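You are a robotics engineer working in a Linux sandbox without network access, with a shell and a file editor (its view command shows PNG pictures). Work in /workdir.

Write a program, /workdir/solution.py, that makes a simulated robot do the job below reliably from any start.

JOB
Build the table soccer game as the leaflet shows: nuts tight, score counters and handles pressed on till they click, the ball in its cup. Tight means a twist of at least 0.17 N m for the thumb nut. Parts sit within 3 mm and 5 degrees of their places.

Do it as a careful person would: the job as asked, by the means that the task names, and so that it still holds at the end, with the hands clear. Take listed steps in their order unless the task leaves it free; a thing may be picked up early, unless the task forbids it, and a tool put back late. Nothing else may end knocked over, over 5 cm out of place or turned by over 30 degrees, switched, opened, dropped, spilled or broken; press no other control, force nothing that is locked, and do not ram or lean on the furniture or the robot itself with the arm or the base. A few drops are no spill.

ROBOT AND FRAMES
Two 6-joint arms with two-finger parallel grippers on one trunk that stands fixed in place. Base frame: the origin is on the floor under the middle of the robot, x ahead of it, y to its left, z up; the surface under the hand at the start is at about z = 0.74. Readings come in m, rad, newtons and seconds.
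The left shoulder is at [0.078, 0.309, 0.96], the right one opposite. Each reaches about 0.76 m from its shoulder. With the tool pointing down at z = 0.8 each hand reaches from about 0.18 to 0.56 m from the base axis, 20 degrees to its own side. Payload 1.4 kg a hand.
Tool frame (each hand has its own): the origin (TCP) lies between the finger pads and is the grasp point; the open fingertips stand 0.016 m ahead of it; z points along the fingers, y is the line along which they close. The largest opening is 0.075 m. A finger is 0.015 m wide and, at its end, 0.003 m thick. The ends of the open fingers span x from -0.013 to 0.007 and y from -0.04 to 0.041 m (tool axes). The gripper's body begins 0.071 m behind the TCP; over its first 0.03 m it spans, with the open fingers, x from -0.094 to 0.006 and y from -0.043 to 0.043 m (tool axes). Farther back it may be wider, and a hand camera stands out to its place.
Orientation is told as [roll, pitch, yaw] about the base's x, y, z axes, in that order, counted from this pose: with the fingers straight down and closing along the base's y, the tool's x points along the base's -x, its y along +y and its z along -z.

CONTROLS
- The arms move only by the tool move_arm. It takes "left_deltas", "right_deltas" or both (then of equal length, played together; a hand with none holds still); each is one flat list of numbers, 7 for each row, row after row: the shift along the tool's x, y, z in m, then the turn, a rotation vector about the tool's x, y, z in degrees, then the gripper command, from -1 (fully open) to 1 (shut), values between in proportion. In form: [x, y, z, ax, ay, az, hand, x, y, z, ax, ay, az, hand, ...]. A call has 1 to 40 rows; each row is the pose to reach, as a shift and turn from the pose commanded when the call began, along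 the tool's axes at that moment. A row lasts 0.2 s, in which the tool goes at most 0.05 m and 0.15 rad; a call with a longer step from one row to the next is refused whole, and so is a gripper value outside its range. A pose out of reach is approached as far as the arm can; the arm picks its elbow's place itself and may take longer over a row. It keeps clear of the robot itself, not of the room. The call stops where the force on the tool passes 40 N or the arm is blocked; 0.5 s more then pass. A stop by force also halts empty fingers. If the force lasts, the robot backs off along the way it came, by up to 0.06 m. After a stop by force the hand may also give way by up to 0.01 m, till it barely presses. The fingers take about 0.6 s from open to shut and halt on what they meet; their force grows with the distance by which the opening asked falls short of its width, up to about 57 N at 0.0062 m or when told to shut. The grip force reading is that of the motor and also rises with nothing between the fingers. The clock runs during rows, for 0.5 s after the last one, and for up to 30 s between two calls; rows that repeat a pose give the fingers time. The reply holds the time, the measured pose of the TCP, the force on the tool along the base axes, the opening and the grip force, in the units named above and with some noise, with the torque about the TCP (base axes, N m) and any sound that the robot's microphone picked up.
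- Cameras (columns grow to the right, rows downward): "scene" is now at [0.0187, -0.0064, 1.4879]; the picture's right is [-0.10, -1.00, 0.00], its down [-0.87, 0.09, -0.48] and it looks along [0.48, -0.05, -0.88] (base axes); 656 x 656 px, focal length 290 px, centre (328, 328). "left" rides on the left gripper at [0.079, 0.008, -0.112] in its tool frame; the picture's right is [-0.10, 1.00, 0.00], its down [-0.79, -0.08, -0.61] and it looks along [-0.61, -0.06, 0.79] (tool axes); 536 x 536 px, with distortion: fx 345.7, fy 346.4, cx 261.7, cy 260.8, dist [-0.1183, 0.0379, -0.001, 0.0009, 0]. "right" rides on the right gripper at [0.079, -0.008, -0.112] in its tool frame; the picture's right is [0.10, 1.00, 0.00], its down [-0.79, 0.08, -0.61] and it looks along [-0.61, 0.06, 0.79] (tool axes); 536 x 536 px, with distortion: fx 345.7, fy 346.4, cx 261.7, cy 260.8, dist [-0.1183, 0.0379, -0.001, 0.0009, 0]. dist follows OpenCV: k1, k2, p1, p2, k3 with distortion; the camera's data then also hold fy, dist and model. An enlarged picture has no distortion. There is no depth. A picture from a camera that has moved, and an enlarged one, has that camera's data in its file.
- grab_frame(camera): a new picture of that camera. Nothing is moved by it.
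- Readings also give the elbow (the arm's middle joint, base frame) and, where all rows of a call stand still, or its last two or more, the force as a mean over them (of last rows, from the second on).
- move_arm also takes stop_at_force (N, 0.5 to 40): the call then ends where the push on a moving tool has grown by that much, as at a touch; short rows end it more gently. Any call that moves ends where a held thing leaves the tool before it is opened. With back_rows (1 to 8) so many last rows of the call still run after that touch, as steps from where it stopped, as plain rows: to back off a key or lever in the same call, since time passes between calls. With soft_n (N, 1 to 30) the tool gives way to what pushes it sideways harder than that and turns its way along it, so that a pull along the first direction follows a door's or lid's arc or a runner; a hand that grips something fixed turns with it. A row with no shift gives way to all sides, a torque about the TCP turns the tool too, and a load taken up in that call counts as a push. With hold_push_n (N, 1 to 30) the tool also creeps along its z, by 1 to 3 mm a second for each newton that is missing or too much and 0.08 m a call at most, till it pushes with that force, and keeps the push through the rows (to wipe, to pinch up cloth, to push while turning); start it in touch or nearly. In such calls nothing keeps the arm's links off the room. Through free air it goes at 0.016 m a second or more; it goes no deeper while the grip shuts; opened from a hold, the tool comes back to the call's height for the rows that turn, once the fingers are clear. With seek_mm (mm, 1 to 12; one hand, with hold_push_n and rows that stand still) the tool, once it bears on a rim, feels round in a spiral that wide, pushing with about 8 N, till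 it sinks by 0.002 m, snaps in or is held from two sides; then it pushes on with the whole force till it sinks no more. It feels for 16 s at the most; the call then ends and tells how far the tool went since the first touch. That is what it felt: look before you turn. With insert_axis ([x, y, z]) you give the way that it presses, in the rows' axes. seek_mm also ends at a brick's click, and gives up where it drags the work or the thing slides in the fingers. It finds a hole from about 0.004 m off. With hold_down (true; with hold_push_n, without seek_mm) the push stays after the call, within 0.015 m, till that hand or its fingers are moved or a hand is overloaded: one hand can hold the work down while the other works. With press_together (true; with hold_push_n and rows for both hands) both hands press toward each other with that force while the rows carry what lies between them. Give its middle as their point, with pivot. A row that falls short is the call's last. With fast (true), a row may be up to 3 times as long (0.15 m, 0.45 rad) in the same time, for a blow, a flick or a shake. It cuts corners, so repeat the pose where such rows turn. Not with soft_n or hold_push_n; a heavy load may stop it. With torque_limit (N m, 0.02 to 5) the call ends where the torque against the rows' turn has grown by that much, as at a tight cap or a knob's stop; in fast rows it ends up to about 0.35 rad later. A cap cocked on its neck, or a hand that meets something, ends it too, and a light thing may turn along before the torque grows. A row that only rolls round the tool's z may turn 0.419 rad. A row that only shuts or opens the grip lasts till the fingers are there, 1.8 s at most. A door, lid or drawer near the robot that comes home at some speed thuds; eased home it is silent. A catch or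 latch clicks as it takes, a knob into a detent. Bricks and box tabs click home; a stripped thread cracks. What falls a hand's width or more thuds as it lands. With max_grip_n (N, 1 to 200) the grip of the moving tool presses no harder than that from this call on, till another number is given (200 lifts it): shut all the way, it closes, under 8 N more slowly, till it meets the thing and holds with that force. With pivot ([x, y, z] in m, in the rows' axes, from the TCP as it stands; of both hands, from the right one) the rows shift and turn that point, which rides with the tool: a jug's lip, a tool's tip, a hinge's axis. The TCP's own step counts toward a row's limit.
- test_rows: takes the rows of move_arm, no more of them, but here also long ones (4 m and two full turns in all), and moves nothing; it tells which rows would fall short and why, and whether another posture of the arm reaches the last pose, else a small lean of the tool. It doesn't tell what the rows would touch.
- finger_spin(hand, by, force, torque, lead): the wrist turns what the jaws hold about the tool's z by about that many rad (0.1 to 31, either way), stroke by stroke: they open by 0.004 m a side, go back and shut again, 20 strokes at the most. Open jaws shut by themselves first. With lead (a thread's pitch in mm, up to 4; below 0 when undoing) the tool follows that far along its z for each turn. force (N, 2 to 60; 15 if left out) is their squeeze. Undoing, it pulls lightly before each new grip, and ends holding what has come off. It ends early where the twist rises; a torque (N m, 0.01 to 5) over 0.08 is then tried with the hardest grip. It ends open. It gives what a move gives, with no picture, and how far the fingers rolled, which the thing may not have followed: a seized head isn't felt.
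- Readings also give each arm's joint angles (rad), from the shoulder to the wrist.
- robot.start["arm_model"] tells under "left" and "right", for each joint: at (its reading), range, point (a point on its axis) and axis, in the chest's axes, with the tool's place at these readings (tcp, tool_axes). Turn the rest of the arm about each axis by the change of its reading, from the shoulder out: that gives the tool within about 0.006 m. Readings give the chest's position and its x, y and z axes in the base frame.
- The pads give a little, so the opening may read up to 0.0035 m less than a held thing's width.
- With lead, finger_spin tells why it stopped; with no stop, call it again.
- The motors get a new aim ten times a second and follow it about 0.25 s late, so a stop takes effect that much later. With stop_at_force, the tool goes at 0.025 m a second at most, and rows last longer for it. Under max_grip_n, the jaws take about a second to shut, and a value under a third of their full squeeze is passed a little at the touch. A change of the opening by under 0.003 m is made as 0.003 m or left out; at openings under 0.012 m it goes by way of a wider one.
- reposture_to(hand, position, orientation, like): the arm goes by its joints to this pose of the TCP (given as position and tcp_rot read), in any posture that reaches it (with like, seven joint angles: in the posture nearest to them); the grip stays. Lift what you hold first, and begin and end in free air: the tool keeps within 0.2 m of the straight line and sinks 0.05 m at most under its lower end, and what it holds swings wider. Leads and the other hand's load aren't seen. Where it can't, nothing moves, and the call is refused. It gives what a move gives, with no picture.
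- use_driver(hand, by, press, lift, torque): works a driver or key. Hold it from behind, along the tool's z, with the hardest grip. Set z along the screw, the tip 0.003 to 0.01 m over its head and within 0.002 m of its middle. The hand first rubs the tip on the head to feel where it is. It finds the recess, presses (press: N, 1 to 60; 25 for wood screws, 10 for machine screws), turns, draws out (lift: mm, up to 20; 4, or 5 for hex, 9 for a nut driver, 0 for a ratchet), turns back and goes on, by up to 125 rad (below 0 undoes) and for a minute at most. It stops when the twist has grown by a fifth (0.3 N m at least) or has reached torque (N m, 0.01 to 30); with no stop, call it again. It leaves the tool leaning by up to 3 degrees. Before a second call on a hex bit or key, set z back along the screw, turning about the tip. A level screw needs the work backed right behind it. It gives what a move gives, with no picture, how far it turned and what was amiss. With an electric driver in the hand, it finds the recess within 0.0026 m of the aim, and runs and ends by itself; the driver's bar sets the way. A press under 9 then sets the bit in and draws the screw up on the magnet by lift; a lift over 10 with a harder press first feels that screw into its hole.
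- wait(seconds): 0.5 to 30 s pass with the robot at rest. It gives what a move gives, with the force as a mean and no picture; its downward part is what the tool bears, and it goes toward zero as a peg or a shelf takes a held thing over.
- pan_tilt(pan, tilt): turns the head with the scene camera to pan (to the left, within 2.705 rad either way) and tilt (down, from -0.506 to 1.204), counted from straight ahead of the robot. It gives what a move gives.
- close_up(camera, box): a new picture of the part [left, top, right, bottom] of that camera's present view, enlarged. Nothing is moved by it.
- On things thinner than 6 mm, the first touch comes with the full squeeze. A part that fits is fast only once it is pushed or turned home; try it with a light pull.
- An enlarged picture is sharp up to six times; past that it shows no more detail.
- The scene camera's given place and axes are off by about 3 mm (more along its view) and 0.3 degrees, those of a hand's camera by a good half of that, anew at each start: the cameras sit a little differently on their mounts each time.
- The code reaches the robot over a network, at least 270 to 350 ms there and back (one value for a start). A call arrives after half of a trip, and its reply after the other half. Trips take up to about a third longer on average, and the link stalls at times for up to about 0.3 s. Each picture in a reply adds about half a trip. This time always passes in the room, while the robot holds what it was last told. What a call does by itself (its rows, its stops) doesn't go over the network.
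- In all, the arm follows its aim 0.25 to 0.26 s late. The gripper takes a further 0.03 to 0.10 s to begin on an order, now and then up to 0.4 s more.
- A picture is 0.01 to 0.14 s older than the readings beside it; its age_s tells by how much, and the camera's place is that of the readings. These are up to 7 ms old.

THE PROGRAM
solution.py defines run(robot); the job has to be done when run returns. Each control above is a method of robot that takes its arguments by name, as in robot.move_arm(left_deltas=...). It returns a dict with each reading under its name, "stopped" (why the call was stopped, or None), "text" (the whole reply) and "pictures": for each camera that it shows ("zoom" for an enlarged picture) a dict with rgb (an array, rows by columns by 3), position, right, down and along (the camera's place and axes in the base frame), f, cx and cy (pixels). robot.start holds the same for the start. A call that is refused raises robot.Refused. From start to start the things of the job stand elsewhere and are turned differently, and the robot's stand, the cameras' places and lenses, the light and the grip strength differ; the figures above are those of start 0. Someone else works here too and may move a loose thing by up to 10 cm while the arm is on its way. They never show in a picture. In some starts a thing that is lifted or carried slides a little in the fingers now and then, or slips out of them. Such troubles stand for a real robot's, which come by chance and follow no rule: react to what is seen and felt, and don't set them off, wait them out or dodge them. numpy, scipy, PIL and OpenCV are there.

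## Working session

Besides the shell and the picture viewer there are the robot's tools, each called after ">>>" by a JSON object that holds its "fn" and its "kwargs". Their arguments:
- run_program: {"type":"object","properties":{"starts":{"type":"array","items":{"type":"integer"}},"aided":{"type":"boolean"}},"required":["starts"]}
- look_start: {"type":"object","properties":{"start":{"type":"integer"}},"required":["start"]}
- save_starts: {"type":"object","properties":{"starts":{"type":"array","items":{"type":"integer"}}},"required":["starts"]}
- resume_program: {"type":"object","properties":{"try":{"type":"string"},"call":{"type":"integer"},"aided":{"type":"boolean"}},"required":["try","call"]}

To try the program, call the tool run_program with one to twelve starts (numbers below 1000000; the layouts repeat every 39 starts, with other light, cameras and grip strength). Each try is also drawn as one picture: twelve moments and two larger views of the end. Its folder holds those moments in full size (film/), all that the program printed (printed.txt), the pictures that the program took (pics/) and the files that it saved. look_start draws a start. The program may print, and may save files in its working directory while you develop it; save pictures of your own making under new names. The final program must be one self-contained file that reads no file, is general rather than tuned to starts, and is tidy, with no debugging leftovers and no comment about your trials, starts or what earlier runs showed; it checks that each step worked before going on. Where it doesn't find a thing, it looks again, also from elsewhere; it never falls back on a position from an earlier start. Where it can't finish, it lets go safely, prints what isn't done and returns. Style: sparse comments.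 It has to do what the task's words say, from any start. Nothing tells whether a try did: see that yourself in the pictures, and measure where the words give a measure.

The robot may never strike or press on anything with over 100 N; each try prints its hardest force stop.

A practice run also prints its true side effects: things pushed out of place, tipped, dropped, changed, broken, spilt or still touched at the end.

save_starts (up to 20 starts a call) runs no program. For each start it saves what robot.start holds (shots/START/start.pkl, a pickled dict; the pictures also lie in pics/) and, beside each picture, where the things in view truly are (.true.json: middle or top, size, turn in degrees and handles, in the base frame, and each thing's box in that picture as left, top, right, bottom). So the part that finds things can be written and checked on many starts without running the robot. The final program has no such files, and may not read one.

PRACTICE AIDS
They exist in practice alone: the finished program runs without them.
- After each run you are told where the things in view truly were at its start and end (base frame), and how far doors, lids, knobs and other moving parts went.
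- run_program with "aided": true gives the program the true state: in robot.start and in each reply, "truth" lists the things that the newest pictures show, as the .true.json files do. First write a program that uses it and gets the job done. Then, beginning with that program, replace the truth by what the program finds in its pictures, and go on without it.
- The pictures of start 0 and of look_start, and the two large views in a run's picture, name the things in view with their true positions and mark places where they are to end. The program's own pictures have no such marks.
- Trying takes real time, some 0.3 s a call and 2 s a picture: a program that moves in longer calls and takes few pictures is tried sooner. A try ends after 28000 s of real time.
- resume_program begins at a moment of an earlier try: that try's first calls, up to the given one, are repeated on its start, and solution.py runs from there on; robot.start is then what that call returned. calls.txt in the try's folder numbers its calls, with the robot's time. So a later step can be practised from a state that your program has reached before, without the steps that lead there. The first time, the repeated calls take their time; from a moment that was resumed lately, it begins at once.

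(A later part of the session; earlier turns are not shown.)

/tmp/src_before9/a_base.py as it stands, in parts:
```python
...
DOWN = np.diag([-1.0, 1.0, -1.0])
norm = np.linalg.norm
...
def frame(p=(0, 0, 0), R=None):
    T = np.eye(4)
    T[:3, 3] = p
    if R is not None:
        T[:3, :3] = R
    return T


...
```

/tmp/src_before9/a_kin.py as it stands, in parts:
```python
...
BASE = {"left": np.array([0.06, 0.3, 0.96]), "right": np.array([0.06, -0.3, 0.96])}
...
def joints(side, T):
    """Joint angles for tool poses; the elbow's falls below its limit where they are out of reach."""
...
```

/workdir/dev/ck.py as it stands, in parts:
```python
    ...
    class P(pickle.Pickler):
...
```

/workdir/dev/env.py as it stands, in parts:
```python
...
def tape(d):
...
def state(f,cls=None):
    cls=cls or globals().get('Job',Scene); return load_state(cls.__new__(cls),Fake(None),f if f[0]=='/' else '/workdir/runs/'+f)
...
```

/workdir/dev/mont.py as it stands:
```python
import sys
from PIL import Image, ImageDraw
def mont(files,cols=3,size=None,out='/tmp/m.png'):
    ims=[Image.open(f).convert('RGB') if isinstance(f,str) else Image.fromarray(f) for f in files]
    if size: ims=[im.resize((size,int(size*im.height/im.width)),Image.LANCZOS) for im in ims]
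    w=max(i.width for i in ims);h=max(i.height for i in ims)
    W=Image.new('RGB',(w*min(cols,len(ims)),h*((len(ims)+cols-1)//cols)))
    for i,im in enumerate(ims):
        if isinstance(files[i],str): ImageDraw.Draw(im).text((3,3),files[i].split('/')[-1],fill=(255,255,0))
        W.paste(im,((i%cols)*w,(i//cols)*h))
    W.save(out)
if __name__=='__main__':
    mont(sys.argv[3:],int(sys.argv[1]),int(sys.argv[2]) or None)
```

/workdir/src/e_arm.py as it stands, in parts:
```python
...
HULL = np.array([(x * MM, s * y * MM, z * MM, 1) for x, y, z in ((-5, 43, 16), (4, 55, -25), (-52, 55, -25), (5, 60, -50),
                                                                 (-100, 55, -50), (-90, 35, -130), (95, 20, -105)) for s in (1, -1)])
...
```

```bash
cd /workdir; cat dev/rec.py dev/ck.py dev/lg.sh dev/tq.py dev/fv.py; for s in 16 8; do echo "== $s"; tail -22 runs/041_start$s/log.txt; tail -8 runs/041_start$s/calls.txt | cut -c1-300; done
```

```text
# ======================== dev recorder
import pickle, time as _time, traceback
np.set_printoptions(precision=2, suppress=True, linewidth=190)


class Tape:
    def __init__(s, robot):
        s.r, s.start, s.Refused, s.n, s.t = robot, robot.start, robot.Refused, 0, 0.0
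        s.f = getattr(robot, 'replay', False) is not True; s.k = 0
        s.keep('start', {}, robot.start); _TAPE[0] = s

    def keep(s, name, k, r, rgb=False):
        if s.f:
            if isinstance(r, dict):
                r = dict(r, pictures={c: {a: b for a, b in p.items() if a != 'rgb' or rgb} for c, p in r.get('pictures', {}).items()})
            with open(f'tape{s.k // 150:02d}.pkl', 'ab') as f: pickle.dump((name, k, r), f)
            s.k += 1

    def __getattr__(s, name):
        def call(**k):
            try:
                r = getattr(s.r, name)(**k)
            except s.Refused as e:
                s.keep(name, k, str(e)); log('REFUSED', name, e); raise
            s.n += 1; s.t = r.get('time', s.t); s.keep(name, k, r)
            if r.get('stopped'): log('STOPPED', name, r['stopped'])
            if 'out of reach' in r.get('text', ''): log([l for l in r['text'].split('\n') if 'out of reach' in l])
            for key in r:
                if 'sound' in key or 'heard' in key: log(key, r[key])
            return r
        return call


def mmd(g): return np.r_[np.asarray(g[:3]) * 1000, np.degrees(g[3:])]
def truth(r, name): return [t for t in r.get('truth', []) if name in t['name']]
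_TAPE = [None]
def log(*a):
    t = _TAPE[0]
    if t is not None and t.f:
        with open('log.txt', 'a') as f: print(f'[{t.n} {t.t:.0f}s]', *a, file=f)
    else: print(*a)


# ======================== dev checkpoints
import os, sys
def _named():
    g = globals(); out = {}
    for k in [*LOOSE, *RODS, CASE, RACK]: out['K' + k.name] = k; out['B' + k.name] = k.body
    out['KFULL'] = FULL_RACK; out['BFULL'] = FULL_RACK.body
    for n in ('Thing', 'Scene', 'Arm', 'Calibration', 'View', 'Body', 'Hands', 'Planner', 'Job', 'Seat', 'Hop'):
        if n in g: out['C' + n] = g[n]
    return out
def save_state(S, name, album=False):
    ids = {id(v): k for k, v in _named().items()}; ids[id(S.left.robot)] = 'robot'
    class P(pickle.Pickler):
        def persistent_id(s, o): return ids.get(id(o))
    keep = S.album
    if not album: S.album = []
    with open(name, 'wb') as f: P(f).dump({k: v for k, v in S.__dict__.items() if not callable(v)})
    S.album = keep
def load_state(S, robot, name):
    names = dict(_named(), robot=robot)
    class U(pickle.Unpickler):
        def persistent_load(s, k): return names[k]
    S.__dict__.update(U(open(name, 'rb')).load()); return S
def checkpoint(S, album=False):
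    t = _TAPE[0]
    try: save_state(S, f'state{t.n:04d}.pkl', album); log('CHECKPOINT', t.n)
    except Exception as e: log('CHECKPOINT FAILED', e)


_measure = Hands.measure
def _logged_measure(self, thing, views, spread, T=None):
    T0 = thing.pose if T is None else T
    found = _measure(self, thing, views, spread, T)
    t = _TAPE[0]
    if t is not None and t.f:
        vs = []
        for v in views:
            new = not hasattr(v, 'vid')
            if new: v.vid = (t.n, id(v))
            vs.append(dict(vid=v.vid, pose=v.pose, f=v.f, centre=v.centre, width=v.arm.width, tool=v.arm.pose_at(v.q),
                           jpg=cv2.imencode('.jpg', v.image[..., ::-1], [1, 96])[1] if new else None))
        with open('fits.pkl', 'ab') as f:
            pickle.dump(dict(n=t.n, kind=thing.kind.name, views=vs, T0=T0, spread=spread, pose=found.pose, score=found.score,
                             others=[(o.kind.name, o.pose) for o in self.things if o is not thing]), f)
    return found
Hands.measure = _logged_measure
#!/bin/bash
# lg.sh [run] [width] : log of the newest (or given) run without the fits
d=$(ls -d /workdir/runs/${1}*_start* | tail -1); echo $d; grep -v "  fit " $d/log.txt | cut -c1-${2:-170}
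# tq.py RUN from to : print calls
from env import *
T=tape('/workdir/runs/'+sys.argv[1]); a,b=int(sys.argv[2]),int(sys.argv[3])
for i in range(a,min(b+1,len(T))):
    n,k,r=T[i]
    if n=='close_up' or isinstance(r,str): print(i,n); continue
    for s in ('left','right'):
        if s+'_deltas' in k or k.get('hand')==s:
            d=np.reshape(k.get(s+'_deltas',np.zeros(7)),(-1,7))
            print(i,n[:6],s[0],len(d),'t %.1f'%r['time'],'d',d[-1,:3]*1000,d[-1,3:6],'q',np.degrees(np.array(r[s+'_joint angles'])[[0,1,3,4,5,6]]),'p',np.array(r[s+'_position'])*1000,'F',r[s+'_contact_force'],'w',r[s+'_grip_width'],{x:y for x,y in k.items() if 'deltas' not in x and x not in('like','position','orientation')} or '')
# fv.py RUN size n[:kind[:view]] ... : overlays of logged fits (cyan result)
from env import *
F=fits(sys.argv[1]); ims=[]
for a in sys.argv[3:]:
    a=a.split(':')+['','']; rs=[r for r in F if r['n']==int(a[0])]
    r=[r for r in rs if a[1] in r['kind']][-1]; v=mkview(r['views'][int(a[2] or 0)])
    items=[(KINDS[r['kind']].body,r['pose'])]+[(CASE.body,q['pose']) for q in rs if q['kind']=='case' and r['kind']!='case'][-1:]
    im=draw(v,items,1.5); cv2.putText(im,f"{r['n']} {r['score']:.2f}",(5,25),0,.9,(255,255,0),2); ims.append(im)
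mont(ims,max(1,1560//int(sys.argv[2])),int(sys.argv[2]))
== 16
[59 122s] ["left hand out of reach, approached as far as the arm can: row 14 (row 14: the arm would meet the robot's body; short by 0.01 m and 0.052 rad)"]
[62 125s] ["left hand out of reach, approached as far as the arm can: row 1 (row 1: the arm would meet the robot's body; short by 0.008 m and 0.052 rad)"]
[62 125s] Traceback (most recent call last):
  File "solution.py", line 2462, in run
    S.survey(); checkpoint(S, True)
    ~~~~~~~~^^
  File "solution.py", line 1349, in survey
    self.album += self.sweep(self.left, wanted, 8, self.album)
  File "solution.py", line 1336, in sweep
    self.travel(arm, T[best])
    ~~~~~~~~~~~^^^^^^^^^^^^^^
  File "solution.py", line 2449, in _dropping
    return _travel(self, arm, T, rest, alone)
  File "solution.py", line 1242, in travel
    raise Trouble("a move was cut short")
<run_path>.Trouble: a move was cut short

[62 125s] CHECKPOINT 62
55 113.6 s move_arm
56 114.0 s close_up
57 117.7 s move_arm
58 118.1 s close_up
59 121.8 s move_arm
60 123.3 s move_arm
61 124.3 s reposture_to
62 125.3 s move_arm
== 8
[57 127s] ["left hand out of reach, approached as far as the arm can: row 21 (row 21: the arm would meet the robot's body; short by 0.012 m and 0.087 rad)"]
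[60 131s] ["left hand out of reach, approached as far as the arm can: row 1 (row 1: the arm would meet the robot's body; short by 0.003 m and 0.017 rad)"]
[60 131s] Traceback (most recent call last):
  File "solution.py", line 2462, in run
    S.survey(); checkpoint(S, True)
    ~~~~~~~~^^
  File "solution.py", line 1349, in survey
    self.album += self.sweep(self.left, wanted, 8, self.album)
  File "solution.py", line 1336, in sweep
    self.travel(arm, T[best])
    ~~~~~~~~~~~^^^^^^^^^^^^^^
  File "solution.py", line 2449, in _dropping
    return _travel(self, arm, T, rest, alone)
  File "solution.py", line 1242, in travel
    raise Trouble("a move was cut short")
<run_path>.Trouble: a move was cut short

[60 131s] CHECKPOINT 60
53 117.9 s move_arm
54 118.2 s close_up
55 121.8 s move_arm
56 122.0 s close_up
57 127.2 s move_arm
58 128.6 s move_arm
59 129.6 s reposture_to
60 130.6 s move_arm
```

```bash
cd /workdir/src; cat c_tints.py d_fit.py
```

```text
# ---------------------------------------------------------------- colours, each from 0 to 1

WOOD = np.float32([170, 141, 109])


def above(x, level, soft):
    return np.clip((x - level) / soft + 0.5, 0, 1)


def below(x, level, soft):
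    return above(level, x, soft)


def ratios(c):
    r, g, b = np.moveaxis(np.float32(c) + 6, -1, 0)
    return np.log(r / g), np.log(g / b), np.maximum(np.maximum(r, g), b) - 6


def green(c):
    rg, gb, light = ratios(c)
    return below(rg, -0.2, 0.1) * above(gb, 0.1, 0.1) * above(light, 35, 10)


def red(c):
    rg, gb, light = ratios(c)
    return above(rg, 0.65, 0.2) * above(rg - 2 * gb, 0.2, 0.2) * above(light, 55, 20)


def blue(c):
    rg, gb, light = ratios(c)
    return below(rg + gb, -0.4, 0.2) * below(gb, -0.2, 0.1) * above(light, 45, 20)


def dark(c):
    rg, gb, light = ratios(c)
    grey = below(np.abs(rg + gb), 0.3, 0.15) * below(np.abs(rg), 0.2, 0.1)
    return np.maximum(grey * below(light, 120, 30), below(light, 40, 16) * below(np.abs(rg), 0.3, 0.1))


def white(c):
    rg, gb, light = ratios(c)
    return above(light, 115, 40) * below(np.abs(rg + gb), 0.26, 0.12) * below(np.abs(rg), 0.17, 0.08)


def brown(c):
    rg, gb, light = ratios(c)
    return above(rg - gb, 0.03, 0.07) * above(rg, 0.18, 0.08) * below(rg, 0.7, 0.2) * below(light, 148, 24)


def orange(c):
    rg, gb, light = ratios(c)
    return above(gb, 0.65, 0.25) * above(rg, 0.2, 0.1) * above(light, 120, 40)


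def wood(c):
    rg, gb, light = ratios(c)
    hue = below(np.abs(rg - 0.17), 0.2, 0.05) * below(np.abs(gb - 0.24), 0.23, 0.05) * above(gb - rg, -0.06, 0.04)
    return hue * above(light, 85, 20)


def bare(raw, levelled):
    (rg, gb, light), (raw_rg, raw_gb, raw_light) = ratios(levelled), ratios(raw)
    return (np.abs(rg - 0.2) < 0.1) & (np.abs(gb - 0.28) < 0.15) & (light > 115) & (raw_rg + raw_gb > 0.23) & (raw_light > 90)




# ---------------------------------------------------------------- fitting models to pictures

class View:
    """A picture without distortion, its camera's pose and what hides things in it.

    Its colours are scaled so that the table, seen between the known things, has one shade all over.
    """

    def __init__(self, picture, pose, screens, known, table, shade):
        self.f = picture["f"]
        self.centre = np.array([picture["cx"], picture["cy"]]) - 0.5
        self.size = np.array(picture["rgb"].shape[1::-1])
        self.pose = pose
        self.screens = [(body, inv(pose) @ T, grow) for body, T, grow in screens]
        self.open = ~self.shadow(screens)
        image = cv2.GaussianBlur(picture["rgb"].astype(np.float32), (0, 0), 0.7)
        small, free = (cv2.resize(np.float32(a), None, fx=1 / 8, fy=1 / 8, interpolation=cv2.INTER_AREA)
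                       for a in (image, self.open & ~self.shadow(known)))
        uv = np.dstack(np.meshgrid(*map(np.arange, free.shape[::-1]))) * 8 + 3.5
        likely = weight = (wood(small) * (free > 0.99) * table[cells(self.on_level(uv, TABLE))])[..., None]
        blur = min(0.005 * self.f / max(pose[2, 3] - TABLE, 0.1), 25)
        for _ in range(3):
            ground = cv2.GaussianBlur(small * weight, (0, 0), blur) + 0.005 * shade
            ground /= cv2.GaussianBlur(weight, (0, 0), blur)[..., None] + 0.005
            weight = likely * np.exp(-np.sum((np.log((small + 6) / (ground + 6)) / 0.2) ** 2, 2, keepdims=True))
        self.shade = np.float32((np.sum(small * weight, (0, 1)) + 2000 * shade) / (weight.sum() + 2000))
        self.image = np.uint8(np.clip(image * cv2.resize(WOOD / ground, tuple(self.size)) + 0.5, 0, 255))
        self.bare = bare(image, self.image)

    def pixels(self, P):
        q = put(inv(self.pose), P)
        return q[..., :2] / np.maximum(q[..., 2:], 1e-3) * self.f + self.centre

    def rays(self, uv):
        d = (np.asarray(uv, float) - self.centre) / self.f
        return np.concatenate([d, np.ones_like(d[..., :1])], -1) @ self.pose[:3, :3].T

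    def on_level(self, uv, z):
        d, eye = self.rays(uv), self.pose[:3, 3]
        return eye + d * ((z - eye[2]) / np.minimum(d[..., 2:], -1e-3))

    def shows(self, P, others=(), border=3):
        uv = self.pixels(P)
        ok = np.all((uv > border) & (uv < self.size - 1 - border), 1)
        for body, T, grow in [*((body, self.pose @ T, grow) for body, T, grow in self.screens), *others]:
            Ti = inv(T)
            if ok.any():
                ok[ok] = ~body.hides(put(Ti, P[ok]), put(Ti, self.pose[:3, 3]), grow)
        return ok

    def sample(self, uv):
        grid = np.float32(uv).reshape(len(uv), -1, 2)
        out = cv2.remap(self.image, grid, None, cv2.INTER_LINEAR, borderMode=cv2.BORDER_REPLICATE)
        return np.float32(out).reshape(uv.shape[:-1] + (-1,))

    def likeness(self, kind, T, others):
        """How much of what can be seen of a thing's main patch has its colour, and how much of it can be seen."""
        P = put(T, kind.dots)
        shown = self.shows(P, others + [(kind.body, T, 0)] * (kind is CASE))
        return (kind.patches[0][0](self.sample(self.pixels(P)))[shown].sum() + 5) / (shown.sum() + 10), shown.mean()

    def shadow(self, bodies):
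        """Which pixels are covered by these bodies, each grown by its margin."""
        mask = np.zeros(self.size[::-1], np.uint8)
        for body, T, grow in bodies:
            for solid in body.solids:
                q = put(inv(self.pose) @ T, solid.reshape(-1, 3))
                if q[:, 2].max() > 0.02:
                    uv = np.clip(q[:, :2] / np.maximum(q[:, 2:], 0.02) * self.f + self.centre, -3000, 3000)
                    hull = cv2.convexHull(np.int32(uv * 8))
                    cv2.fillConvexPoly(mask, hull, 1, shift=3)
                    if grow > 0:
                        width = 2 * grow * self.f / max(q[:, 2].mean(), 0.05)
                        cv2.polylines(mask, [hull], True, 1, int(width) + 1, shift=3)
        return mask > 0

    def from_above(self, values, level):
        """Pixel values laid out on the table's grid, as if they lay at this height."""
        lens = np.array([[self.f, 0, self.centre[0]], [0, self.f, self.centre[1]], [0, 0, 1]])
        grid = np.array([[0, CELL, CORNER[0]], [CELL, 0, CORNER[1]], [0, 0, TABLE + level], [0, 0, 1]])
        H = lens @ inv(self.pose)[:3] @ grid
        return cv2.warpPerspective(np.float32(values), H, GRID[::-1], flags=cv2.INTER_LINEAR | cv2.WARP_INVERSE_MAP)

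    def sharpness(self, P):
        """How well points on the table show: about 1 from straight above at 0.3 m, 0 if behind or far."""
        d = np.float32(P - self.pose[:3, 3])
        far = norm(d, axis=-1)
        return (d @ self.pose[:3, 2] > 0.03) * (d[..., 2] / far) ** 2 * (0.3 / np.maximum(far, 0.2)) ** 2 * (far < 0.65)


def edge_samples(view, body, T, others):
    """Visible edge samples: index, pixel, outward normal, outline flag, pixels per step of the body."""
    i, rim = body.seen(put(inv(T), view.pose[:3, 3]))
    ok = view.shows(put(T, body.p[i]), others)
    i, rim = i[ok], rim[ok]
    C = inv(view.pose) @ T
    q, d = put(C, body.p[i]), body.dir[i] @ C[:3, :3].T
    along = d[:, :2] - q[:, :2] / q[:, 2:] * d[:, 2:]
    n = unit(along)[:, ::-1] * [1, -1]
    g = np.c_[n, -np.sum(n * q[:, :2], 1) / q[:, 2]] * (view.f / q[:, 2:]) @ C[:3, :3]
    side = np.where(np.sum(g * (body.n1[i] + body.n2[i]), 1) < 0, -1, 1)[:, None]
    n, g = n * side, g * side
    span = norm(along, axis=1) * body.length[i] * view.f / q[:, 2]
    uv = q[:, :2] / q[:, 2:] * view.f + view.centre
    return i, uv, n, rim, np.c_[g, np.cross(body.p[i], g)], np.minimum(span / 6, 1)


def edge_candidates(view, uv, n, stripe, rim, reach, tint, trust):
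    """The likeliest edge places along each normal, and their strengths from 0 to 1."""
    s = np.arange(-reach - 4, reach + 5)
    grid = uv[:, None, None] + s[:, None, None] * n[:, None, None] + \
        np.array([-1.5, 0, 1.5])[:, None] * (n[:, ::-1] * [1, -1])[:, None, None]
    patch = view.sample(grid)
    line = patch.mean(2)
    across = norm(patch[:, 4:-4, 2] - patch[:, 4:-4, 0], axis=-1) / 1.5
    strength = norm(line[:, 5:-3] - line[:, 3:-5], axis=-1)
    if stripe.any():
        pale = line[stripe].min(2)
        strength[stripe] = 1.5 * (2 * pale[:, 4:-4] - pale[:, 7:-1] - pale[:, 1:-7]
                                  - np.abs(pale[:, 7:-1] - pale[:, 1:-7]) * 0.7)
    mid, before, after = strength[:, 1:-1], strength[:, :-2], strength[:, 2:]
    place = s[5:-5] + np.clip(0.5 * (before - after) / np.minimum(before + after - 2 * mid, -1e-3), -0.5, 0.5)
    net = np.maximum(mid - across[:, 1:-1] - 5, 0) * ((mid >= before) & (mid > after))
    power = net / (net + 25)
    if tint is not None:
        own = tint(line)
        inner, outer = own[:, 3:-7], own[:, 7:-3]
        power *= np.where(rim[:, None], (trust + (1 - trust) * inner) * (1 - 0.7 * outer), 0.5 * np.maximum(inner, outer))
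    best = np.argsort(-power, 1)[:, :5]
    return np.take_along_axis(place, best, 1), np.take_along_axis(power, best, 1)


class Fit:
    def __init__(self, pose, score=0.0, count=0.0, spread=None):
        self.pose, self.score, self.count, self.shown = pose, score, count, 0.0
        self.spread = np.eye(6) if spread is None else spread


def loose(mm, degrees):
    """A covariance of shifts and turns about a body's own axes."""
    return np.diag(np.r_[np.ones(3) * mm * MM, rad(np.ones(3) * degrees)] ** 2 + 1e-12)


def resting(T, mm, degrees, height=1.5, tilt=0.6):
    """The covariance of a body at T that may have slid and spun on the table."""
    R = np.kron(np.eye(2), T[:3, :3])
    return R.T @ loose([mm, mm, height], [tilt, tilt, degrees]) @ R


def fit(views, body, T0, spread, others=(), tint=None, trust=0.0, rounds=3):
    """The pose near T0 at which the body's edges best meet those in the pictures.

    With a tint, an outline that lacks it on its inner side counts only by the share given as trust.
    """
    root = np.linalg.cholesky(spread + 1e-14 * np.eye(6))
    rng = np.random.default_rng(1)
    z = np.zeros(6)
    for k in range(rounds):
        T, found = nudge(T0, root @ z), []
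        for view in views:
            i, uv, n, rim, J, weight = edge_samples(view, body, T, others)
            if len(i) < 6:
                continue
            J = J @ root
            reach = int(np.clip(2.5 * np.percentile(norm(J, axis=1), 80) + 3, 6, 48)) if k == 0 else 7
            weight = weight * np.where(body.kind[i] == 2, 2, 1)
            found.append((J, weight, *edge_candidates(view, uv, n, body.kind[i] == 2, rim, reach, tint, trust)))
        if not found:
            return Fit(T0, spread=spread)
        J, weight, place, power = (np.concatenate(a) for a in zip(*found))
        place = place + (J @ z)[:, None]

        def match(zs, blur):
            d = place - (zs @ J.T)[..., None]
            return power * np.exp(-0.5 * (d / blur) ** 2), d

        def merit(zs, blur):
            return match(zs, blur)[0].max(-1) @ weight - 0.5 * np.sum(zs ** 2, -1)

        def settle(z, blurs):
            for blur in blurs:
                like, d = match(z, blur)
                like = like / (like.sum(1, keepdims=True) + 0.15) * (weight * 0.5 / blur ** 2)[:, None]
                H = J.T @ (J * like.sum(1)[:, None]) + np.eye(6)
                z = z + np.linalg.solve(H, J.T @ np.sum(like * d, 1) - z)
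            return z, H

        if k == 0:
            wide = np.clip(np.median(norm(J, axis=1)) / 3, 1.5, 5)
            zs = np.r_[[z], rng.normal(size=(250, 6)) * 1.1]
            zs = np.r_[[z], zs[np.argsort(-merit(zs, wide))[:5]]]
            zs = np.array([settle(s, np.geomspace(wide, 1, 9))[0] for s in zs])
            z = zs[np.argmax(merit(zs, 1.2))]
        z, H = settle(z, (1.5, 1.0, 0.8, 0.7, 0.7))
    hit = np.minimum(match(z, 1.2)[0].max(1) / 0.4, 1)
    return Fit(nudge(T0, root @ z), hit @ weight / weight.sum(), hit @ weight, root @ np.linalg.inv(H) @ root.T)
```

```bash
cd /workdir/dev; export OMP_NUM_THREADS=1; cat env.py; python3 tq.py 041_start16 57 62; python3 tq.py 041_start8 55 60; grep -h "out of reach" ../runs/0[34]*/log.txt | cut -c1-200 | head -40
```

```text
import sys,glob,json,pickle,os,time
sys.path.insert(0,'/workdir/dev')
from PIL import Image
from mont import mont
for _f in sorted(glob.glob('/workdir/src/*.py'))+['/workdir/dev/rec.py','/workdir/dev/ck.py']: exec(compile(open(_f).read(),_f,'exec'))
def tape(d):
    out=[]
    for g in sorted(glob.glob(d+'/tape*.pkl')):
        f=open(g,'rb')
        while True:
            try: out.append(pickle.load(f))
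            except Exception: break
    for c,p in out[0][2]['pictures'].items():
        if os.path.exists(f'{d}/pics/000_{c}.png'): p['rgb']=np.array(Image.open(f'{d}/pics/000_{c}.png').convert('RGB'))
    pics=iter(sorted((p for p in glob.glob(d+'/pics/*_zoom.png')),key=lambda p:int(os.path.basename(p).split('_')[0])))
    for name,k,r in out:
        if name=='close_up' and isinstance(r,dict): r['pictures']['zoom']['file']=next(pics,None)
    return out
def rgb(p): return dict(p,rgb=np.array(Image.open(p['file']).convert('RGB')))
class End(BaseException): pass
class Replay:
    replay=True
    class Refused(Exception): pass
    def __init__(s,d,stop=None): s.T=tape(d); s.start=s.T[0][2]; s.i=0; s.stop=stop; s.warned=False
    def __getattr__(s,name):
        def call(**k):
            s.i+=1
            if s.i>=len(s.T) or s.i==s.stop: raise End()
            n,k0,r=s.T[s.i]
            if n!=name: print('DIVERGED at',s.i,n,name); raise End()
            if isinstance(r,str): raise s.Refused(r)
            if n=='close_up': r=dict(r,pictures={'zoom':rgb(r['pictures']['zoom'])})
            return r
        return call
def draw(view,items,k=1):
    im=cv2.resize(view.image,None,fx=k,fy=k,interpolation=cv2.INTER_CUBIC)
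    for n,(B,T) in enumerate(items):
        i,_=B.seen(put(inv(T),view.pose[:3,3])); i=i[put(inv(view.pose)@T,B.p[i])[:,2]>0.02]
        a=(view.pixels(put(T,B.p[i]-B.dir[i]*B.length[i,None]*.3))+.5)*k-.5; b=(view.pixels(put(T,B.p[i]+B.dir[i]*B.length[i,None]*.3))+.5)*k-.5
        for p,q in zip(a,b):
            if np.abs(np.r_[p,q]).max()<5000: cv2.line(im,tuple((p*16).astype(int)),tuple((q*16).astype(int)),[(0,255,255),(255,0,255),(255,255,0)][n%3],1,cv2.LINE_AA,4)
    return im
class Fake:
    replay=True
    class Refused(Exception): pass
    def __init__(s,start): s.start=start
def state(f,cls=None):
    cls=cls or globals().get('Job',Scene); return load_state(cls.__new__(cls),Fake(None),f if f[0]=='/' else '/workdir/runs/'+f)
def up(m,k=1.2): return cv2.resize(np.ascontiguousarray(np.uint8(np.clip(m,0,255))[::-1,::-1]),None,fx=k,fy=k)
def topview(S,k=1.2):
    im=np.zeros(GRID+(3,)); im[S.table]=(90,80,60); im[...,0]+=S.heights*650
    for t in S.things: im[footprint([(t.body,t.pose)])]={CASE:(0,120,0),RACK:(120,90,0),GOAL:(255,255,255),RAIL:(200,0,200),NUT:(0,255,255),HANDLE:(0,0,0),BALL:(255,200,0),RING:(150,150,150)}.get(t.kind,(255,60,60) if 'red' in t.kind.name else (60,60,255))
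    return up(im,k)
KINDS={k.name:k for k in (*LOOSE,*RODS,CASE,RACK)}
def fits(run):
    out=[]; jp={}; f=open(f'/workdir/runs/{run}/fits.pkl','rb')
    while True:
        try: r=pickle.load(f)
        except Exception: return out
        for v in r['views']: v['jpg']=jp.setdefault(v['vid'],v['jpg'])
        out.append(r)
def mkview(d):
    v=View.__new__(View); v.image=np.ascontiguousarray(cv2.imdecode(d['jpg'],1)[...,::-1]); v.pose,v.f,v.centre=d['pose'],d['f'],d['centre']; v.size=np.array(v.image.shape[1::-1])
    v.screens=[(hand_at(round(d['width']/MM),False),inv(v.pose)@d['tool'],2*MM)]; return v
57 move_a l 13 t 117.7 d [  26.73 -148.05   57.23] [ -6.97  49.77 -30.72] q [-0.8  42.   63.6  76.2  77.58 89.61] p [502.6 227.1 921. ] F [-2.6, -0.1, -0.9] w 0.075 
58 close_up
59 move_a l 18 t 121.8 d [-181.    330.18  -29.91] [ 20.26   0.75 -87.73] q [-64.97 -31.63 139.    69.61  79.01 108.12] p [193.  413.3 940.6] F [1.7, 0.2, 0.7] w 0.075 
60 move_a l 3 t 123.3 d [0. 0. 0.] [0. 0. 0.] q [-65.09 -31.63 139.11  69.61  79.01 108.12] p [192.7 413.4 940.5] F [0.6, 0.9, 1.0] w 0.075 
61 repost l 1 t 124.3 d [0. 0. 0.] [0. 0. 0.] q [-65.09 -31.63 139.    69.67  79.01 108.  ] p [192.8 413.2 940.5] F [0.3, 0.6, 0.2] w 0.075 {'hand': 'left'}
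62 move_a l 5 t 125.3 d [-22.85  11.05  16.  ] [ 1.62  0.55 -7.91] q [-65.49 -31.91 139.29  69.61  79.01 108.12] p [191.7 413.8 940.1] F [0.4, 1.6, -0.1] w 0.075 
55 move_a l 13 t 121.8 d [-110.99  -44.63   -7.47] [  5.36 -33.93  46.06] q [  9.63  45.38  57.52  64.52 107.49  54.49] p [544.  234.  905.6] F [-1.6, 0.9, 0.3] w 0.0749 
56 close_up
57 move_a l 25 t 127.2 d [118.62 384.33 -67.  ] [ -12.16   18.24 -136.4 ] q [-64.92 -32.77 139.69  68.53  80.79 107.2 ] p [189.6 416.3 938.6] F [1.0, 1.4, 1.1] w 0.0749 
58 move_a l 3 t 128.6 d [0. 0. 0.] [0. 0. 0.] q [-64.97 -32.77 139.69  68.53  80.79 107.2 ] p [189.5 416.2 938.5] F [0.7, 0.9, 0.7] w 0.0749 
59 repost l 1 t 129.6 d [0. 0. 0.] [0. 0. 0.] q [-65.09 -32.77 139.69  68.53  80.79 107.09] p [189.2 416.6 938.5] F [-0.3, -0.5, 0.4] w 0.0749 {'hand': 'left'}
60 move_a l 6 t 130.6 d [-16.51  15.46  15.06] [ -1.04   2.32 -10.75] q [-65.49 -33.8  140.09  68.53  80.67 107.6 ] p [188.  416.6 938.8] F [0.5, 0.1, 2.1] w 0.0749 
[615 1246s] ['left hand out of reach, approached as far as the arm can: row 17 (row 17: joint 6 at its end (1 is at the shoulder); short by 0.007 m and 0.035 rad)']
[111 260s] ["left hand out of reach, approached as far as the arm can: row 8 (row 8: the arm would meet the robot's body; short by 0.004 m and 0.14 rad)"]
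[114 264s] ["left hand out of reach, approached as far as the arm can: row 3 (row 3: the arm would meet the robot's body; short by 0.002 m and 0.07 rad)"]
[976 1992s] ['left hand out of reach, approached as far as the arm can: row 4 (row 4: joint 4 at its end (1 is at the shoulder); short by 0.016 m and 0.0 rad)']
[980 1997s] ['left hand out of reach, approached as far as the arm can: row 2 (row 2: joint 4 at its end (1 is at the shoulder); short by 0.022 m and 0.0 rad)']
[982 2000s] ['left hand out of reach, approached as far as the arm can: row 3 (row 3: joint 4 at its end (1 is at the shoulder); short by 0.006 m and 0.0 rad)']
[1016 2063s] ['left hand out of reach, approached as far as the arm can: row 3 (row 3: joint 4 at its end (1 is at the shoulder); short by 0.009 m and 0.0 rad)']
[1020 2069s] ['left hand out of reach, approached as far as the arm can: row 2 (row 2: joint 4 at its end (1 is at the shoulder); short by 0.01 m and 0.0 rad)']
[59 122s] ["left hand out of reach, approached as far as the arm can: row 14 (row 14: the arm would meet the robot's body; short by 0.01 m and 0.052 rad)"]
[62 125s] ["left hand out of reach, approached as far as the arm can: row 1 (row 1: the arm would meet the robot's body; short by 0.008 m and 0.052 rad)"]
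[57 127s] ["left hand out of reach, approached as far as the arm can: row 21 (row 21: the arm would meet the robot's body; short by 0.012 m and 0.087 rad)"]
[60 131s] ["left hand out of reach, approached as far as the arm can: row 1 (row 1: the arm would meet the robot's body; short by 0.003 m and 0.017 rad)"]
```

```bash
cd /workdir/dev; export OMP_NUM_THREADS=1; cat > /tmp/a.py <<'E'
from env import *
for run,i in (('041_start16',59),('041_start16',62),('041_start8',57),('041_start8',60)):
    T=tape('/workdir/runs/'+run); r=T[i][2]
    R=Rotation.from_euler("xyz", r["left_tcp_rot"]).as_matrix() @ DOWN; P=frame(r['left_position'],R)
    H=(P[:3]@HULL.T)
    print(np.degrees(joints('left',P)), 'plate',(H[0]+3*np.maximum(H[2]-.88,0)).min(),'cam',norm(H[:2,-2:].mean(-1)-BASE['left'][:2]), 'camz',H[2,-2:], 'all',np.round(norm(H[:2].T-BASE['left'][:2],axis=1),3))
S=state('041_start16/state0062.pkl'); print(np.degrees(S.left.errors[:6]))
S=state('041_start8/state0060.pkl'); print(np.degrees(S.left.errors[:6]))
E
PYTHONPATH=$PYTHONPATH:/workdir/dev python3 /tmp/a.py; grep -v "  fit " ../runs/041_start1/log.txt | cut -c1-150 | grep -v "hover\|at grasp\|found\|CHECKP" | head -150
```

```text
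[ 65.2  -31.64 139.05  69.63 -11.03 107.95] plate 0.3189188524708404 cam 0.23047004268727672 camz [1.06 1.06] all [0.14 0.21 0.14 0.22 0.1  0.19 0.13 0.22 0.07 0.18 0.1  0.17 0.22 0.24]
[ 65.69 -31.87 139.27  69.59 -11.02 107.93] plate 0.316343283919522 cam 0.22980596622917143 camz [1.06 1.06] all [0.14 0.21 0.14 0.22 0.1  0.19 0.13 0.22 0.07 0.18 0.09 0.16 0.22 0.24]
[ 65.03 -32.7  139.63  68.61  -9.19 107.07] plate 0.3038737759342799 cam 0.22783508589011128 camz [1.06 1.06] all [0.14 0.21 0.14 0.22 0.1  0.2  0.13 0.22 0.08 0.19 0.1  0.17 0.22 0.24]
[ 65.68 -33.9  140.22  68.46  -9.31 107.46] plate 0.3023474670738686 cam 0.22602796249449658 camz [1.06 1.06] all [0.14 0.21 0.14 0.22 0.1  0.19 0.13 0.22 0.08 0.18 0.09 0.16 0.21 0.24]
[ 0.07 -0.04 -0.18 -1.28 -0.43 -0.43]
[-0.11  0.02 -0.46 -0.91 -0.06 -1.62]
[65 133s] stand red attack rod 5.6 [ 425. -140.] 15 [5.87 0.05]
[65 133s] route ball 1 hops 3.7 right 16 checks [ 340. -390.] tilts 0.0 0.0
[74 162s]   width 20.9 22.0 [-0.21  0.65  1.07 -0.43  0.3   0.12]
[78 174s]   laid [ 3.23 -1.22 -0.98 -0.03 -0.09 -0.  ]
[81 178s] route case 1 hops 2.1 right 4 checks [ 425. -140.] tilts 7.0 7.0
[90 205s]   width 11.9 15.0 [-0.47 -0.35 -1.02  0.32  0.    0.15]
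[109 234s] case off [-1.56 -1.32  0.    0.    0.    0.52]
[109 234s] route red attack rod 1 hops 5.4 left 4 checks [ 456.59 -132.58] tilts 25.0 25.0
[118 256s]   width 10.3 10.0 [ 1.96  0.02 -1.22 -0.15  0.21 -0.11]
[124 267s]   peck 0 sunk -1.3 track [-2.52  2.73 -1.1 ] off [-3.32  2.78  8.32  0.08  0.41 -0.3 ]
[127 272s]   peck 0 sunk 1.9 track [-0.69  1.86 -3.28] off [1.09 1.9  5.11 0.43 0.29 0.12]
[130 278s]   peck 8 sunk 4.7 track [ 0.21 -1.23 -4.18] off [ 1.22 -1.35  2.27 -0.05  0.88 -0.13]
[130 278s]   slide 2.3 [ 1.22 -1.35  2.27 -0.05  0.88 -0.13]
[135 284s] seated red attack rod [ 0.46  0.67 -0.83  0.31 -1.86  0.19] 0.86
[135 284s] DONE red attack rod
[135 284s] route red defense rod 1 hops 3.6 left 4 checks [ 332.25 -168.12] tilts 15.0 15.0
[143 306s]   width 10.3 10.0 [-0.66  0.73 -0.27 -0.11  0.46  0.  ]
[149 318s]   peck 0 sunk -2.5 track [-0.25  2.46 -0.49] off [-1.74  3.01  9.46  0.7  -0.06 -1.1 ]
[152 324s]   peck 8 sunk 5.5 track [-0.02 -0.52 -5.52] off [ 1.35 -0.79  1.51 -0.21  0.39  0.31]
[152 324s]   slide 1.5 [ 1.35 -0.79  1.51 -0.21  0.39  0.31]
[157 329s] seated red defense rod [ 0.97 -0.05  0.12 -0.15 -1.57  0.14] 0.74
[157 329s] DONE red defense rod
[157 329s] route blue defense rod 2 hops 8.8 left 8 checks [ 395.41 -150.62] tilts 25.0 25.0
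[165 351s]   width 10.3 10.0 [ 1.18 -0.13  1.13 -0.36  0.55 -0.19]
[171 362s]   peck 0 sunk 0.1 track [-1.49  4.37 -2.15] off [-1.78  4.51  6.84  0.71 -0.08 -0.15]
[174 368s]   peck 8 sunk 6.1 track [ 0.36 -3.   -5.89] off [ 0.59 -2.36  0.86  0.37 -0.31 -0.33]
[174 368s]   slide 0.9 [ 0.59 -2.36  0.86  0.37 -0.31 -0.33]
[179 374s] seated blue defense rod [ 1.02 -2.53  0.69 -0.06 -0.49 -0.01] 0.83
[179 374s] route blue defense rod 1 hops 3.1 right 4 checks [ 524.14 -113.47] tilts 0.0 0.0
[188 400s]   width 10.3 10.0 [-0.56  0.47  0.65 -0.06  0.17 -0.03]
[195 415s]   peck 0 sunk 1.8 track [-1.8  -2.   -4.17] off [ 2.43  3.05  5.17  0.55 -0.28 -0.27]
[198 420s]   peck 0 sunk 0.9 track [-2.5  -0.44 -3.55] off [ 3.54  0.    6.08  0.36 -0.9   0.2 ]
[201 425s]   peck 0 sunk -4.5 track [ 0.33 -0.19  1.44] off [ 0.54  0.46 11.49  0.35 -0.57  0.01]
[204 431s]   peck 8 sunk 6.6 track [ 0.16 -0.25 -6.23] off [ 0.25  0.38  0.42  0.46 -0.54 -0.06]
[204 431s]   slide 0.4 [ 0.25  0.38  0.42  0.46 -0.54 -0.06]
[209 436s] seated blue defense rod [-0.18  0.01 -1.49  1.5  -3.07  0.12] 0.83
[209 436s] DONE blue defense rod
[209 436s] route blue attack rod 2 hops 7.6 left 8 checks [ 392.89 -149.9 ] tilts 15.0 15.0
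[218 460s]   width 10.1 10.0 [ 0.28  0.57  0.72 -0.31  0.39 -0.04]
[224 471s]   peck 0 sunk 0.6 track [-1.34  1.24 -3.57] off [-3.19  1.09  6.4   0.39  0.08 -0.79]
[227 476s]   peck 0 sunk -2.3 track [-0.49  2.48  0.68] off [ 2.02  2.31  9.31  0.4  -0.32  0.15]
[230 482s]   peck 8 sunk 6.5 track [-0.88  0.36 -6.28] off [ 0.45  2.44  0.52  1.26  0.33 -0.32]
[230 482s]   slide 0.5 [ 0.45  2.44  0.52  1.26  0.33 -0.32]
[235 487s] seated blue attack rod [ 0.9   2.26 -0.39 -0.29 -0.93  0.18] 0.87
[235 487s] route blue attack rod 1 hops 2.3 right 4 checks [ 395.76 -150.96] tilts 1.0 0.0
[244 514s]   width 10.3 10.0 [ 0.69  0.24 -0.17  0.21 -0.11  0.01]
[251 528s]   peck 0 sunk -1.7 track [-2.12 -0.83 -1.66] off [ 2.16 -0.52  8.66  0.06 -0.56  0.08]
[254 533s]   peck 0 sunk -3.0 track [ 0.23 -1.35 -0.29] off [ 0.15  0.93 10.01  0.2  -0.06  0.16]
[257 539s]   peck 8 sunk 6.6 track [-0.15  1.   -7.01] off [-0.41 -1.38  0.44  0.19 -0.09  0.25]
[257 539s]   slide 0.4 [-0.41 -1.38  0.44  0.19 -0.09  0.25]
[262 544s] seated blue attack rod [-0.61 -1.46  0.23 -0.08  0.98 -0.13] 0.84
[262 544s] DONE blue attack rod
[262 544s] route side rail 2 hops 7.5 left 10 checks [340. 225.] tilts 0.0 0.0
[262 544s] route side rail 1 hops 2.0 right 6 checks [ 449.4  -227.77] tilts 0.0 0.0
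[270 566s]   width 16.9 18.000000000000004 [-0.47  0.73  0.48 -0.13  0.19 -0.21]
[276 574s]   peck 0 sunk -3.5 track [-0.68 -0.69  0.03] off [-0.52 -1.1  27.54 -0.44  0.16 -0.19]
[279 580s]   peck 8 sunk 1.7 track [ 0.92 -0.04 -2.02] off [ 1.18 -0.26 22.34 -0.34 -0.18  0.08]
[282 586s]   peck 8 sunk 8.7 track [-1.45  0.39 -8.16] off [-1.01  0.47 15.26 -0.1  -0.02  0.16]
[282 586s]   slide 15.3 [-1.01  0.47 15.26 -0.1  -0.02  0.16]
[283 589s]   slide -0.8 [-1.33  0.05 -0.81 -0.08  0.17 -0.02]
[288 594s] seated side rail [ 0.    0.33  0.34  0.07 -0.24  0.18] 0.91
[288 594s] DONE side rail
[288 594s] route side rail 1 hops 3.0 left 18 checks [401.3 -57.1] tilts 7.0 7.0
[297 616s]   width 17.2 18.000000000000004 [ 1.64  0.22  0.54 -0.11  0.18 -0.16]
[303 626s]   peck 0 sunk -4.2 track [-1.74  1.07  0.94] off [ 4.09 -0.52 28.17 -0.38 -0.02 -0.58]
[306 630s]   peck 0 sunk -1.6 track [ 1.35  1.25 -1.51] off [-1.14 -1.32 25.64 -0.48 -0.23 -0.03]
[309 636s]   peck 8 sunk 1.5 track [ 0.07  0.31 -1.62] off [ 0.36 -0.23 22.51 -0.01 -0.37  0.21]
[312 642s]   peck 8 sunk 1.5 track [-0.64 -0.88 -1.15] off [ 1.51  1.17 22.55  0.1  -0.33 -0.24]
[315 648s]   peck 8 sunk 1.1 track [-0.39 -0.69 -0.87] off [ 1.13  0.02 22.91  0.11 -0.2   0.  ]
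[318 653s]   peck 8 sunk 1.4 track [-0.69 -0.02 -1.3 ] off [ 0.39  1.   22.6   0.13 -0.31 -0.06]
[321 659s]   peck 8 sunk 1.0 track [-0.4   0.71 -1.11] off [ 1.27 -1.36 22.95 -0.13 -0.22  0.03]
[324 665s]   peck 8 sunk 1.4 track [-0.91  0.27 -1.13] off [ 0.3  -0.99 22.64 -0.33 -0.27 -0.09]
[327 670s]   peck 8 sunk 1.4 track [ 0.85  0.02 -1.05] off [ 0.34  2.18 22.66  0.06 -0.23  0.06]
[330 676s]   peck 8 sunk 1.4 track [-0.56  0.48 -1.22] off [ 2.12 -2.43 22.61 -0.53 -0.27 -0.  ]
[333 682s]   peck 8 sunk 1.1 track [-0.14 -0.96 -0.96] off [-1.37  1.85 22.95  0.01 -0.12 -0.06]
[336 688s]   peck 8 sunk 1.0 track [ 0.1  -0.46 -0.93] off [ 2.49  1.64 22.98 -0.06 -0.16 -0.01]
[339 694s]   peck 8 sunk 0.9 track [ 0.41  0.   -0.67] off [-1.33 -2.51 23.12 -0.27 -0.11  0.16]
[342 700s]   peck 8 sunk 1.2 track [ 0.12  0.28 -0.96] off [-0.08  2.38 22.77 -0.06 -0.12  0.05]
[345 705s]   peck 8 sunk 1.3 track [ 0.1 -0.2 -0.9] off [ 2.33 -1.5  22.67 -0.09 -0.21 -0.16]
[348 711s]   peck 8 sunk 1.3 track [ 0.04  0.4  -1.18] off [-2.53 -0.32 22.65  0.13 -0.27  0.03]
[351 716s] TROUBLE it did not go in
[356 726s]   laid [ 0.8  -0.37 -0.72 -0.1   0.04  0.24]
[362 737s] route side rail 1 hops 2.9 left 30 checks [398.28 -53.95] tilts 7.0 7.0
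[371 758s]   width 17.2 18.000000000000004 [-0.47  1.    0.29  0.06  0.11 -0.1 ]
[377 772s]   peck 0 sunk -3.4 track [-1.27  0.95  0.63] off [-1.81 -1.24 27.41  0.13  2.14 -0.18]
[380 776s]   peck 0 sunk -1.9 track [-1.06  1.62  0.05] off [ 0.69  0.52 25.93  0.02  0.09 -0.13]
[383 782s]   peck 8 sunk 1.2 track [ 1.01  0.16 -1.  ] off [ 2.21 -1.8  22.78  0.38  0.61 -0.13]
[386 788s]   peck 8 sunk -0.5 track [-0.23  0.55 -1.13] off [ 1.51 -1.27 24.52  0.37 -1.29 -0.16]
[389 794s]   peck 8 sunk 1.1 track [ 4.83 -0.88  0.38] off [ 6.55 -3.56 22.93 -0.32 -0.19  0.06]
[392 799s]   peck 8 sunk 2.6 track [ 0.01 -0.47 -0.68] off [ 1.83 -2.12 21.37  0.11  0.68 -0.02]
[395 805s]   peck 8 sunk -1.1 track [-2.46  0.08 -2.64] off [-2.35 -1.15 25.16  0.44 -1.24 -0.3 ]
[398 811s]   peck 8 sunk 1.1 track [ 2.68 -1.29  0.99] off [ 5.29 -2.59 22.89 -0.36 -0.39 -0.08]
[401 816s]   peck 8 sunk 1.1 track [ 1.29 -0.88 -1.22] off [ 1.7  -4.32 22.87 -0.1  -0.44 -0.02]
[404 822s]   peck 8 sunk -1.5 track [ 0.67 -0.21 -1.11] off [ 1.46 -0.81 25.51  0.28 -2.13 -0.17]
[407 828s]   peck 8 sunk 1.2 track [ 3.72 -0.01  1.62] off [ 8.14 -2.83 22.84 -0.35 -0.8   0.16]
[410 834s]   peck 8 sunk -2.3 track [-3.32  0.56  0.23] off [-4.41 -1.03 26.31  0.38 -1.25 -0.16]
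[413 840s]   peck 8 sunk 0.1 track [ 3.76 -0.06  1.08] off [ 7.23 -0.29 23.9  -0.52 -1.83  0.03]
[416 846s]   peck 8 sunk 0.7 track [2.12 0.3  0.24] off [ 4.47 -4.33 23.33  0.07 -0.08  0.29]
[419 852s]   peck 8 sunk 1.6 track [-3.88  0.46 -1.25] off [-5.27  1.63 22.43  0.47  0.24 -0.3 ]
[422 858s]   peck 8 sunk -0.1 track [-1.56 -0.28 -0.74] off [ 3.05 -0.88 24.14 -0.03 -1.   -0.11]
[425 863s] TROUBLE it did not go in
[430 876s]   laid [-2.46  0.92 -0.82  0.05  0.27 -0.12]
[436 887s] stand side rail 4.3 [395. -60.] 0 [4. 0.]
[436 887s] route handle 1 hops 3.6 right 8 checks [ 340. -450.] tilts 0.0 0.0
[444 913s]   width 19.099999999999998 20.0 [-1.42 -0.86 -2.    0.13  0.04  0.03]
[447 922s]   laid [ 0.8   0.85 -1.07  0.23  0.08  0.13]
[450 926s] route blue score counter 1 hops 5.5 right 48 checks [ 430. -375.] tilts 25.0 25.0
[458 946s]   width 24.2 23.7 [-0.94  0.26 -0.46 -0.08  0.07 -0.14]
[461 955s]   laid [ 0.59 -0.14 -0.93  0.19  0.09 -0.06]
[464 960s] route handle 1 hops 6.3 left 32 checks [340. 300.] tilts 25.0 25.0
[473 983s]   width 19.099999999999998 20.0 [ 0.46  0.36  0.13 -0.1   0.29 -0.05]
[476 994s]   laid [ 3.19  1.23  0.2   0.45 -0.63 -0.45]
[479 998s] route goal 1 hops 4.0 right 8 checks [ 490. -435.] tilts 0.0 0.0
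[489 1022s]   width 29.5 30.0 [ 0.45  0.25 -1.4   0.17 -0.04 -0.06]
[492 1033s]   laid [-1.02 -0.   -0.81  0.01 -0.1   0.06]
[495 1037s] route case 1 hops 2.4 right 24 checks [395. -60.] tilts 15.0 15.0
[504 1062s]   width 15.6 15.0 [-0.17 -0.69 -0.76  0.22  0.04  0.03]
[524 1092s] case off [ 2.16 -4.6   0.    0.    0.   -0.13]
[524 1092s] route side rail 1 hops 2.1 left 6 checks [397.36  24.4 ] tilts 0.0 0.0
[533 1114s]   width 16.9 18.000000000000004 [-0.55  1.24 -0.24 -0.18  0.19  0.01]
[539 1123s]   peck 0 sunk -2.9 track [-0.73  2.79 -0.33] off [ 2.7  -1.12 26.87 -0.15 -0.34 -0.36]
[542 1128s]   peck 0 sunk -1.9 track [-0.04 -0.2  -0.8 ] off [ 0.2   0.31 25.85 -0.27 -0.2  -0.16]
[545 1134s]   peck 8 sunk 1.5 track [ 0.17 -0.08 -1.75] off [-0.05 -0.36 22.51 -0.2   0.06  0.11]
[548 1140s]   peck 8 sunk 1.4 track [ 0.46 -0.49 -1.38] off [-0.42  0.64 22.55  0.18 -0.   -0.08]
[551 1145s]   peck 8 sunk 1.5 track [ 1.   -0.13 -1.37] off [-0.83 -0.01 22.52 -0.1   0.   -0.01]
[554 1151s]   peck 8 sunk 1.5 track [-0.62  1.68 -1.51] off [ 0.08 -1.52 22.52 -0.36 -0.04 -0.16]
[557 1157s]   peck 8 sunk 1.5 track [ 0.29 -0.34 -1.34] off [ 1.04  0.43 22.51  0.01  0.   -0.1 ]
[560 1163s]   peck 8 sunk 1.7 track [-0.43 -0.13 -1.51] off [-0.62 -0.43 22.33 -0.21 -0.12 -0.21]
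[563 1168s]   peck 8 sunk 1.5 track [-0.94 -0.55 -1.6 ] off [ 1.47  2.17 22.48 -0.24 -0.05 -0.29]
[566 1174s]   peck 8 sunk 1.4 track [-0.55  0.55 -1.53] off [ 1.18 -2.35 22.55 -0.46 -0.15  0.1 ]
[569 1180s]   peck 8 sunk 1.7 track [ 0.54 -0.31 -1.53] off [-2.37  0.83 22.32 -0.28 -0.16 -0.17]
[572 1186s]   peck 8 sunk 1.6 track [-0.41 -0.27 -1.71] off [ 2.71  1.4  22.38 -0.17 -0.18  0.01]
[575 1192s]   peck 8 sunk 1.7 track [ 0.09  0.24 -1.49] off [-1.23 -2.66 22.32 -0.2  -0.2   0.1 ]
[578 1198s]   peck 8 sunk 1.6 track [-1.17 -0.33 -1.47] off [ 0.43  2.95 22.4  -0.38 -0.21 -0.27]
[581 1203s]   peck 8 sunk 1.7 track [ 0.25 -0.73 -1.96] off [ 2.19 -0.59 22.3  -0.29 -0.19 -0.22]
[584 1209s]   peck 8 sunk 1.7 track [ 0.19  0.13 -1.67] off [-3.03 -0.7  22.35 -0.27 -0.22 -0.04]
[587 1214s] TROUBLE it did not go in
[592 1223s]   laid [ 0.84 -1.34 -1.86 -0.05 -0.11  0.06]
[598 1234s] route side rail 1 hops 3.3 left 66 checks [394.11  26.  ] tilts 0.0 0.0
[607 1256s]   width 16.9 18.000000000000004 [ 0.57  1.05 -1.03 -0.02  0.33 -0.05]
[613 1266s]   peck 0 sunk -3.5 track [-1.16  2.1  -0.25] off [ 3.25 -0.15 27.52 -0.14 -0.34 -0.19]
[616 1270s]   peck 0 sunk -2.3 track [-0.55 -0.06 -0.61] off [ 0.74 -0.28 26.32 -0.37 -0.16 -0.06]
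[619 1276s]   peck 8 sunk 1.7 track [ 1.03  1.74 -1.63] off [-1.13 -2.63 22.29 -0.44 -0.14  0.11]
[622 1282s]   peck 8 sunk 7.0 track [-0.56  0.57 -6.94] off [ 0.8  -0.04 16.98 -0.01 -0.18 -0.16]
[622 1282s]   slide 17.0 [ 0.8  -0.04 16.98 -0.01 -0.18 -0.16]
[623 1286s]   slide -0.8 [ 0.69 -0.58 -0.76 -0.15 -0.17 -0.01]
[628 1290s] seated side rail [ 0.   -0.54 -0.08  0.18  0.2  -0.02] 0.88
[628 1290s] DONE side rail
[628 1290s] route handle 1 hops 2.0 right 4 checks [ 365.27 -210.33] tilts 0.0 0.0
[628 1290s] route handle 2 hops 4.9 left 48 checks [370. 120.] tilts 7.0 7.0
```

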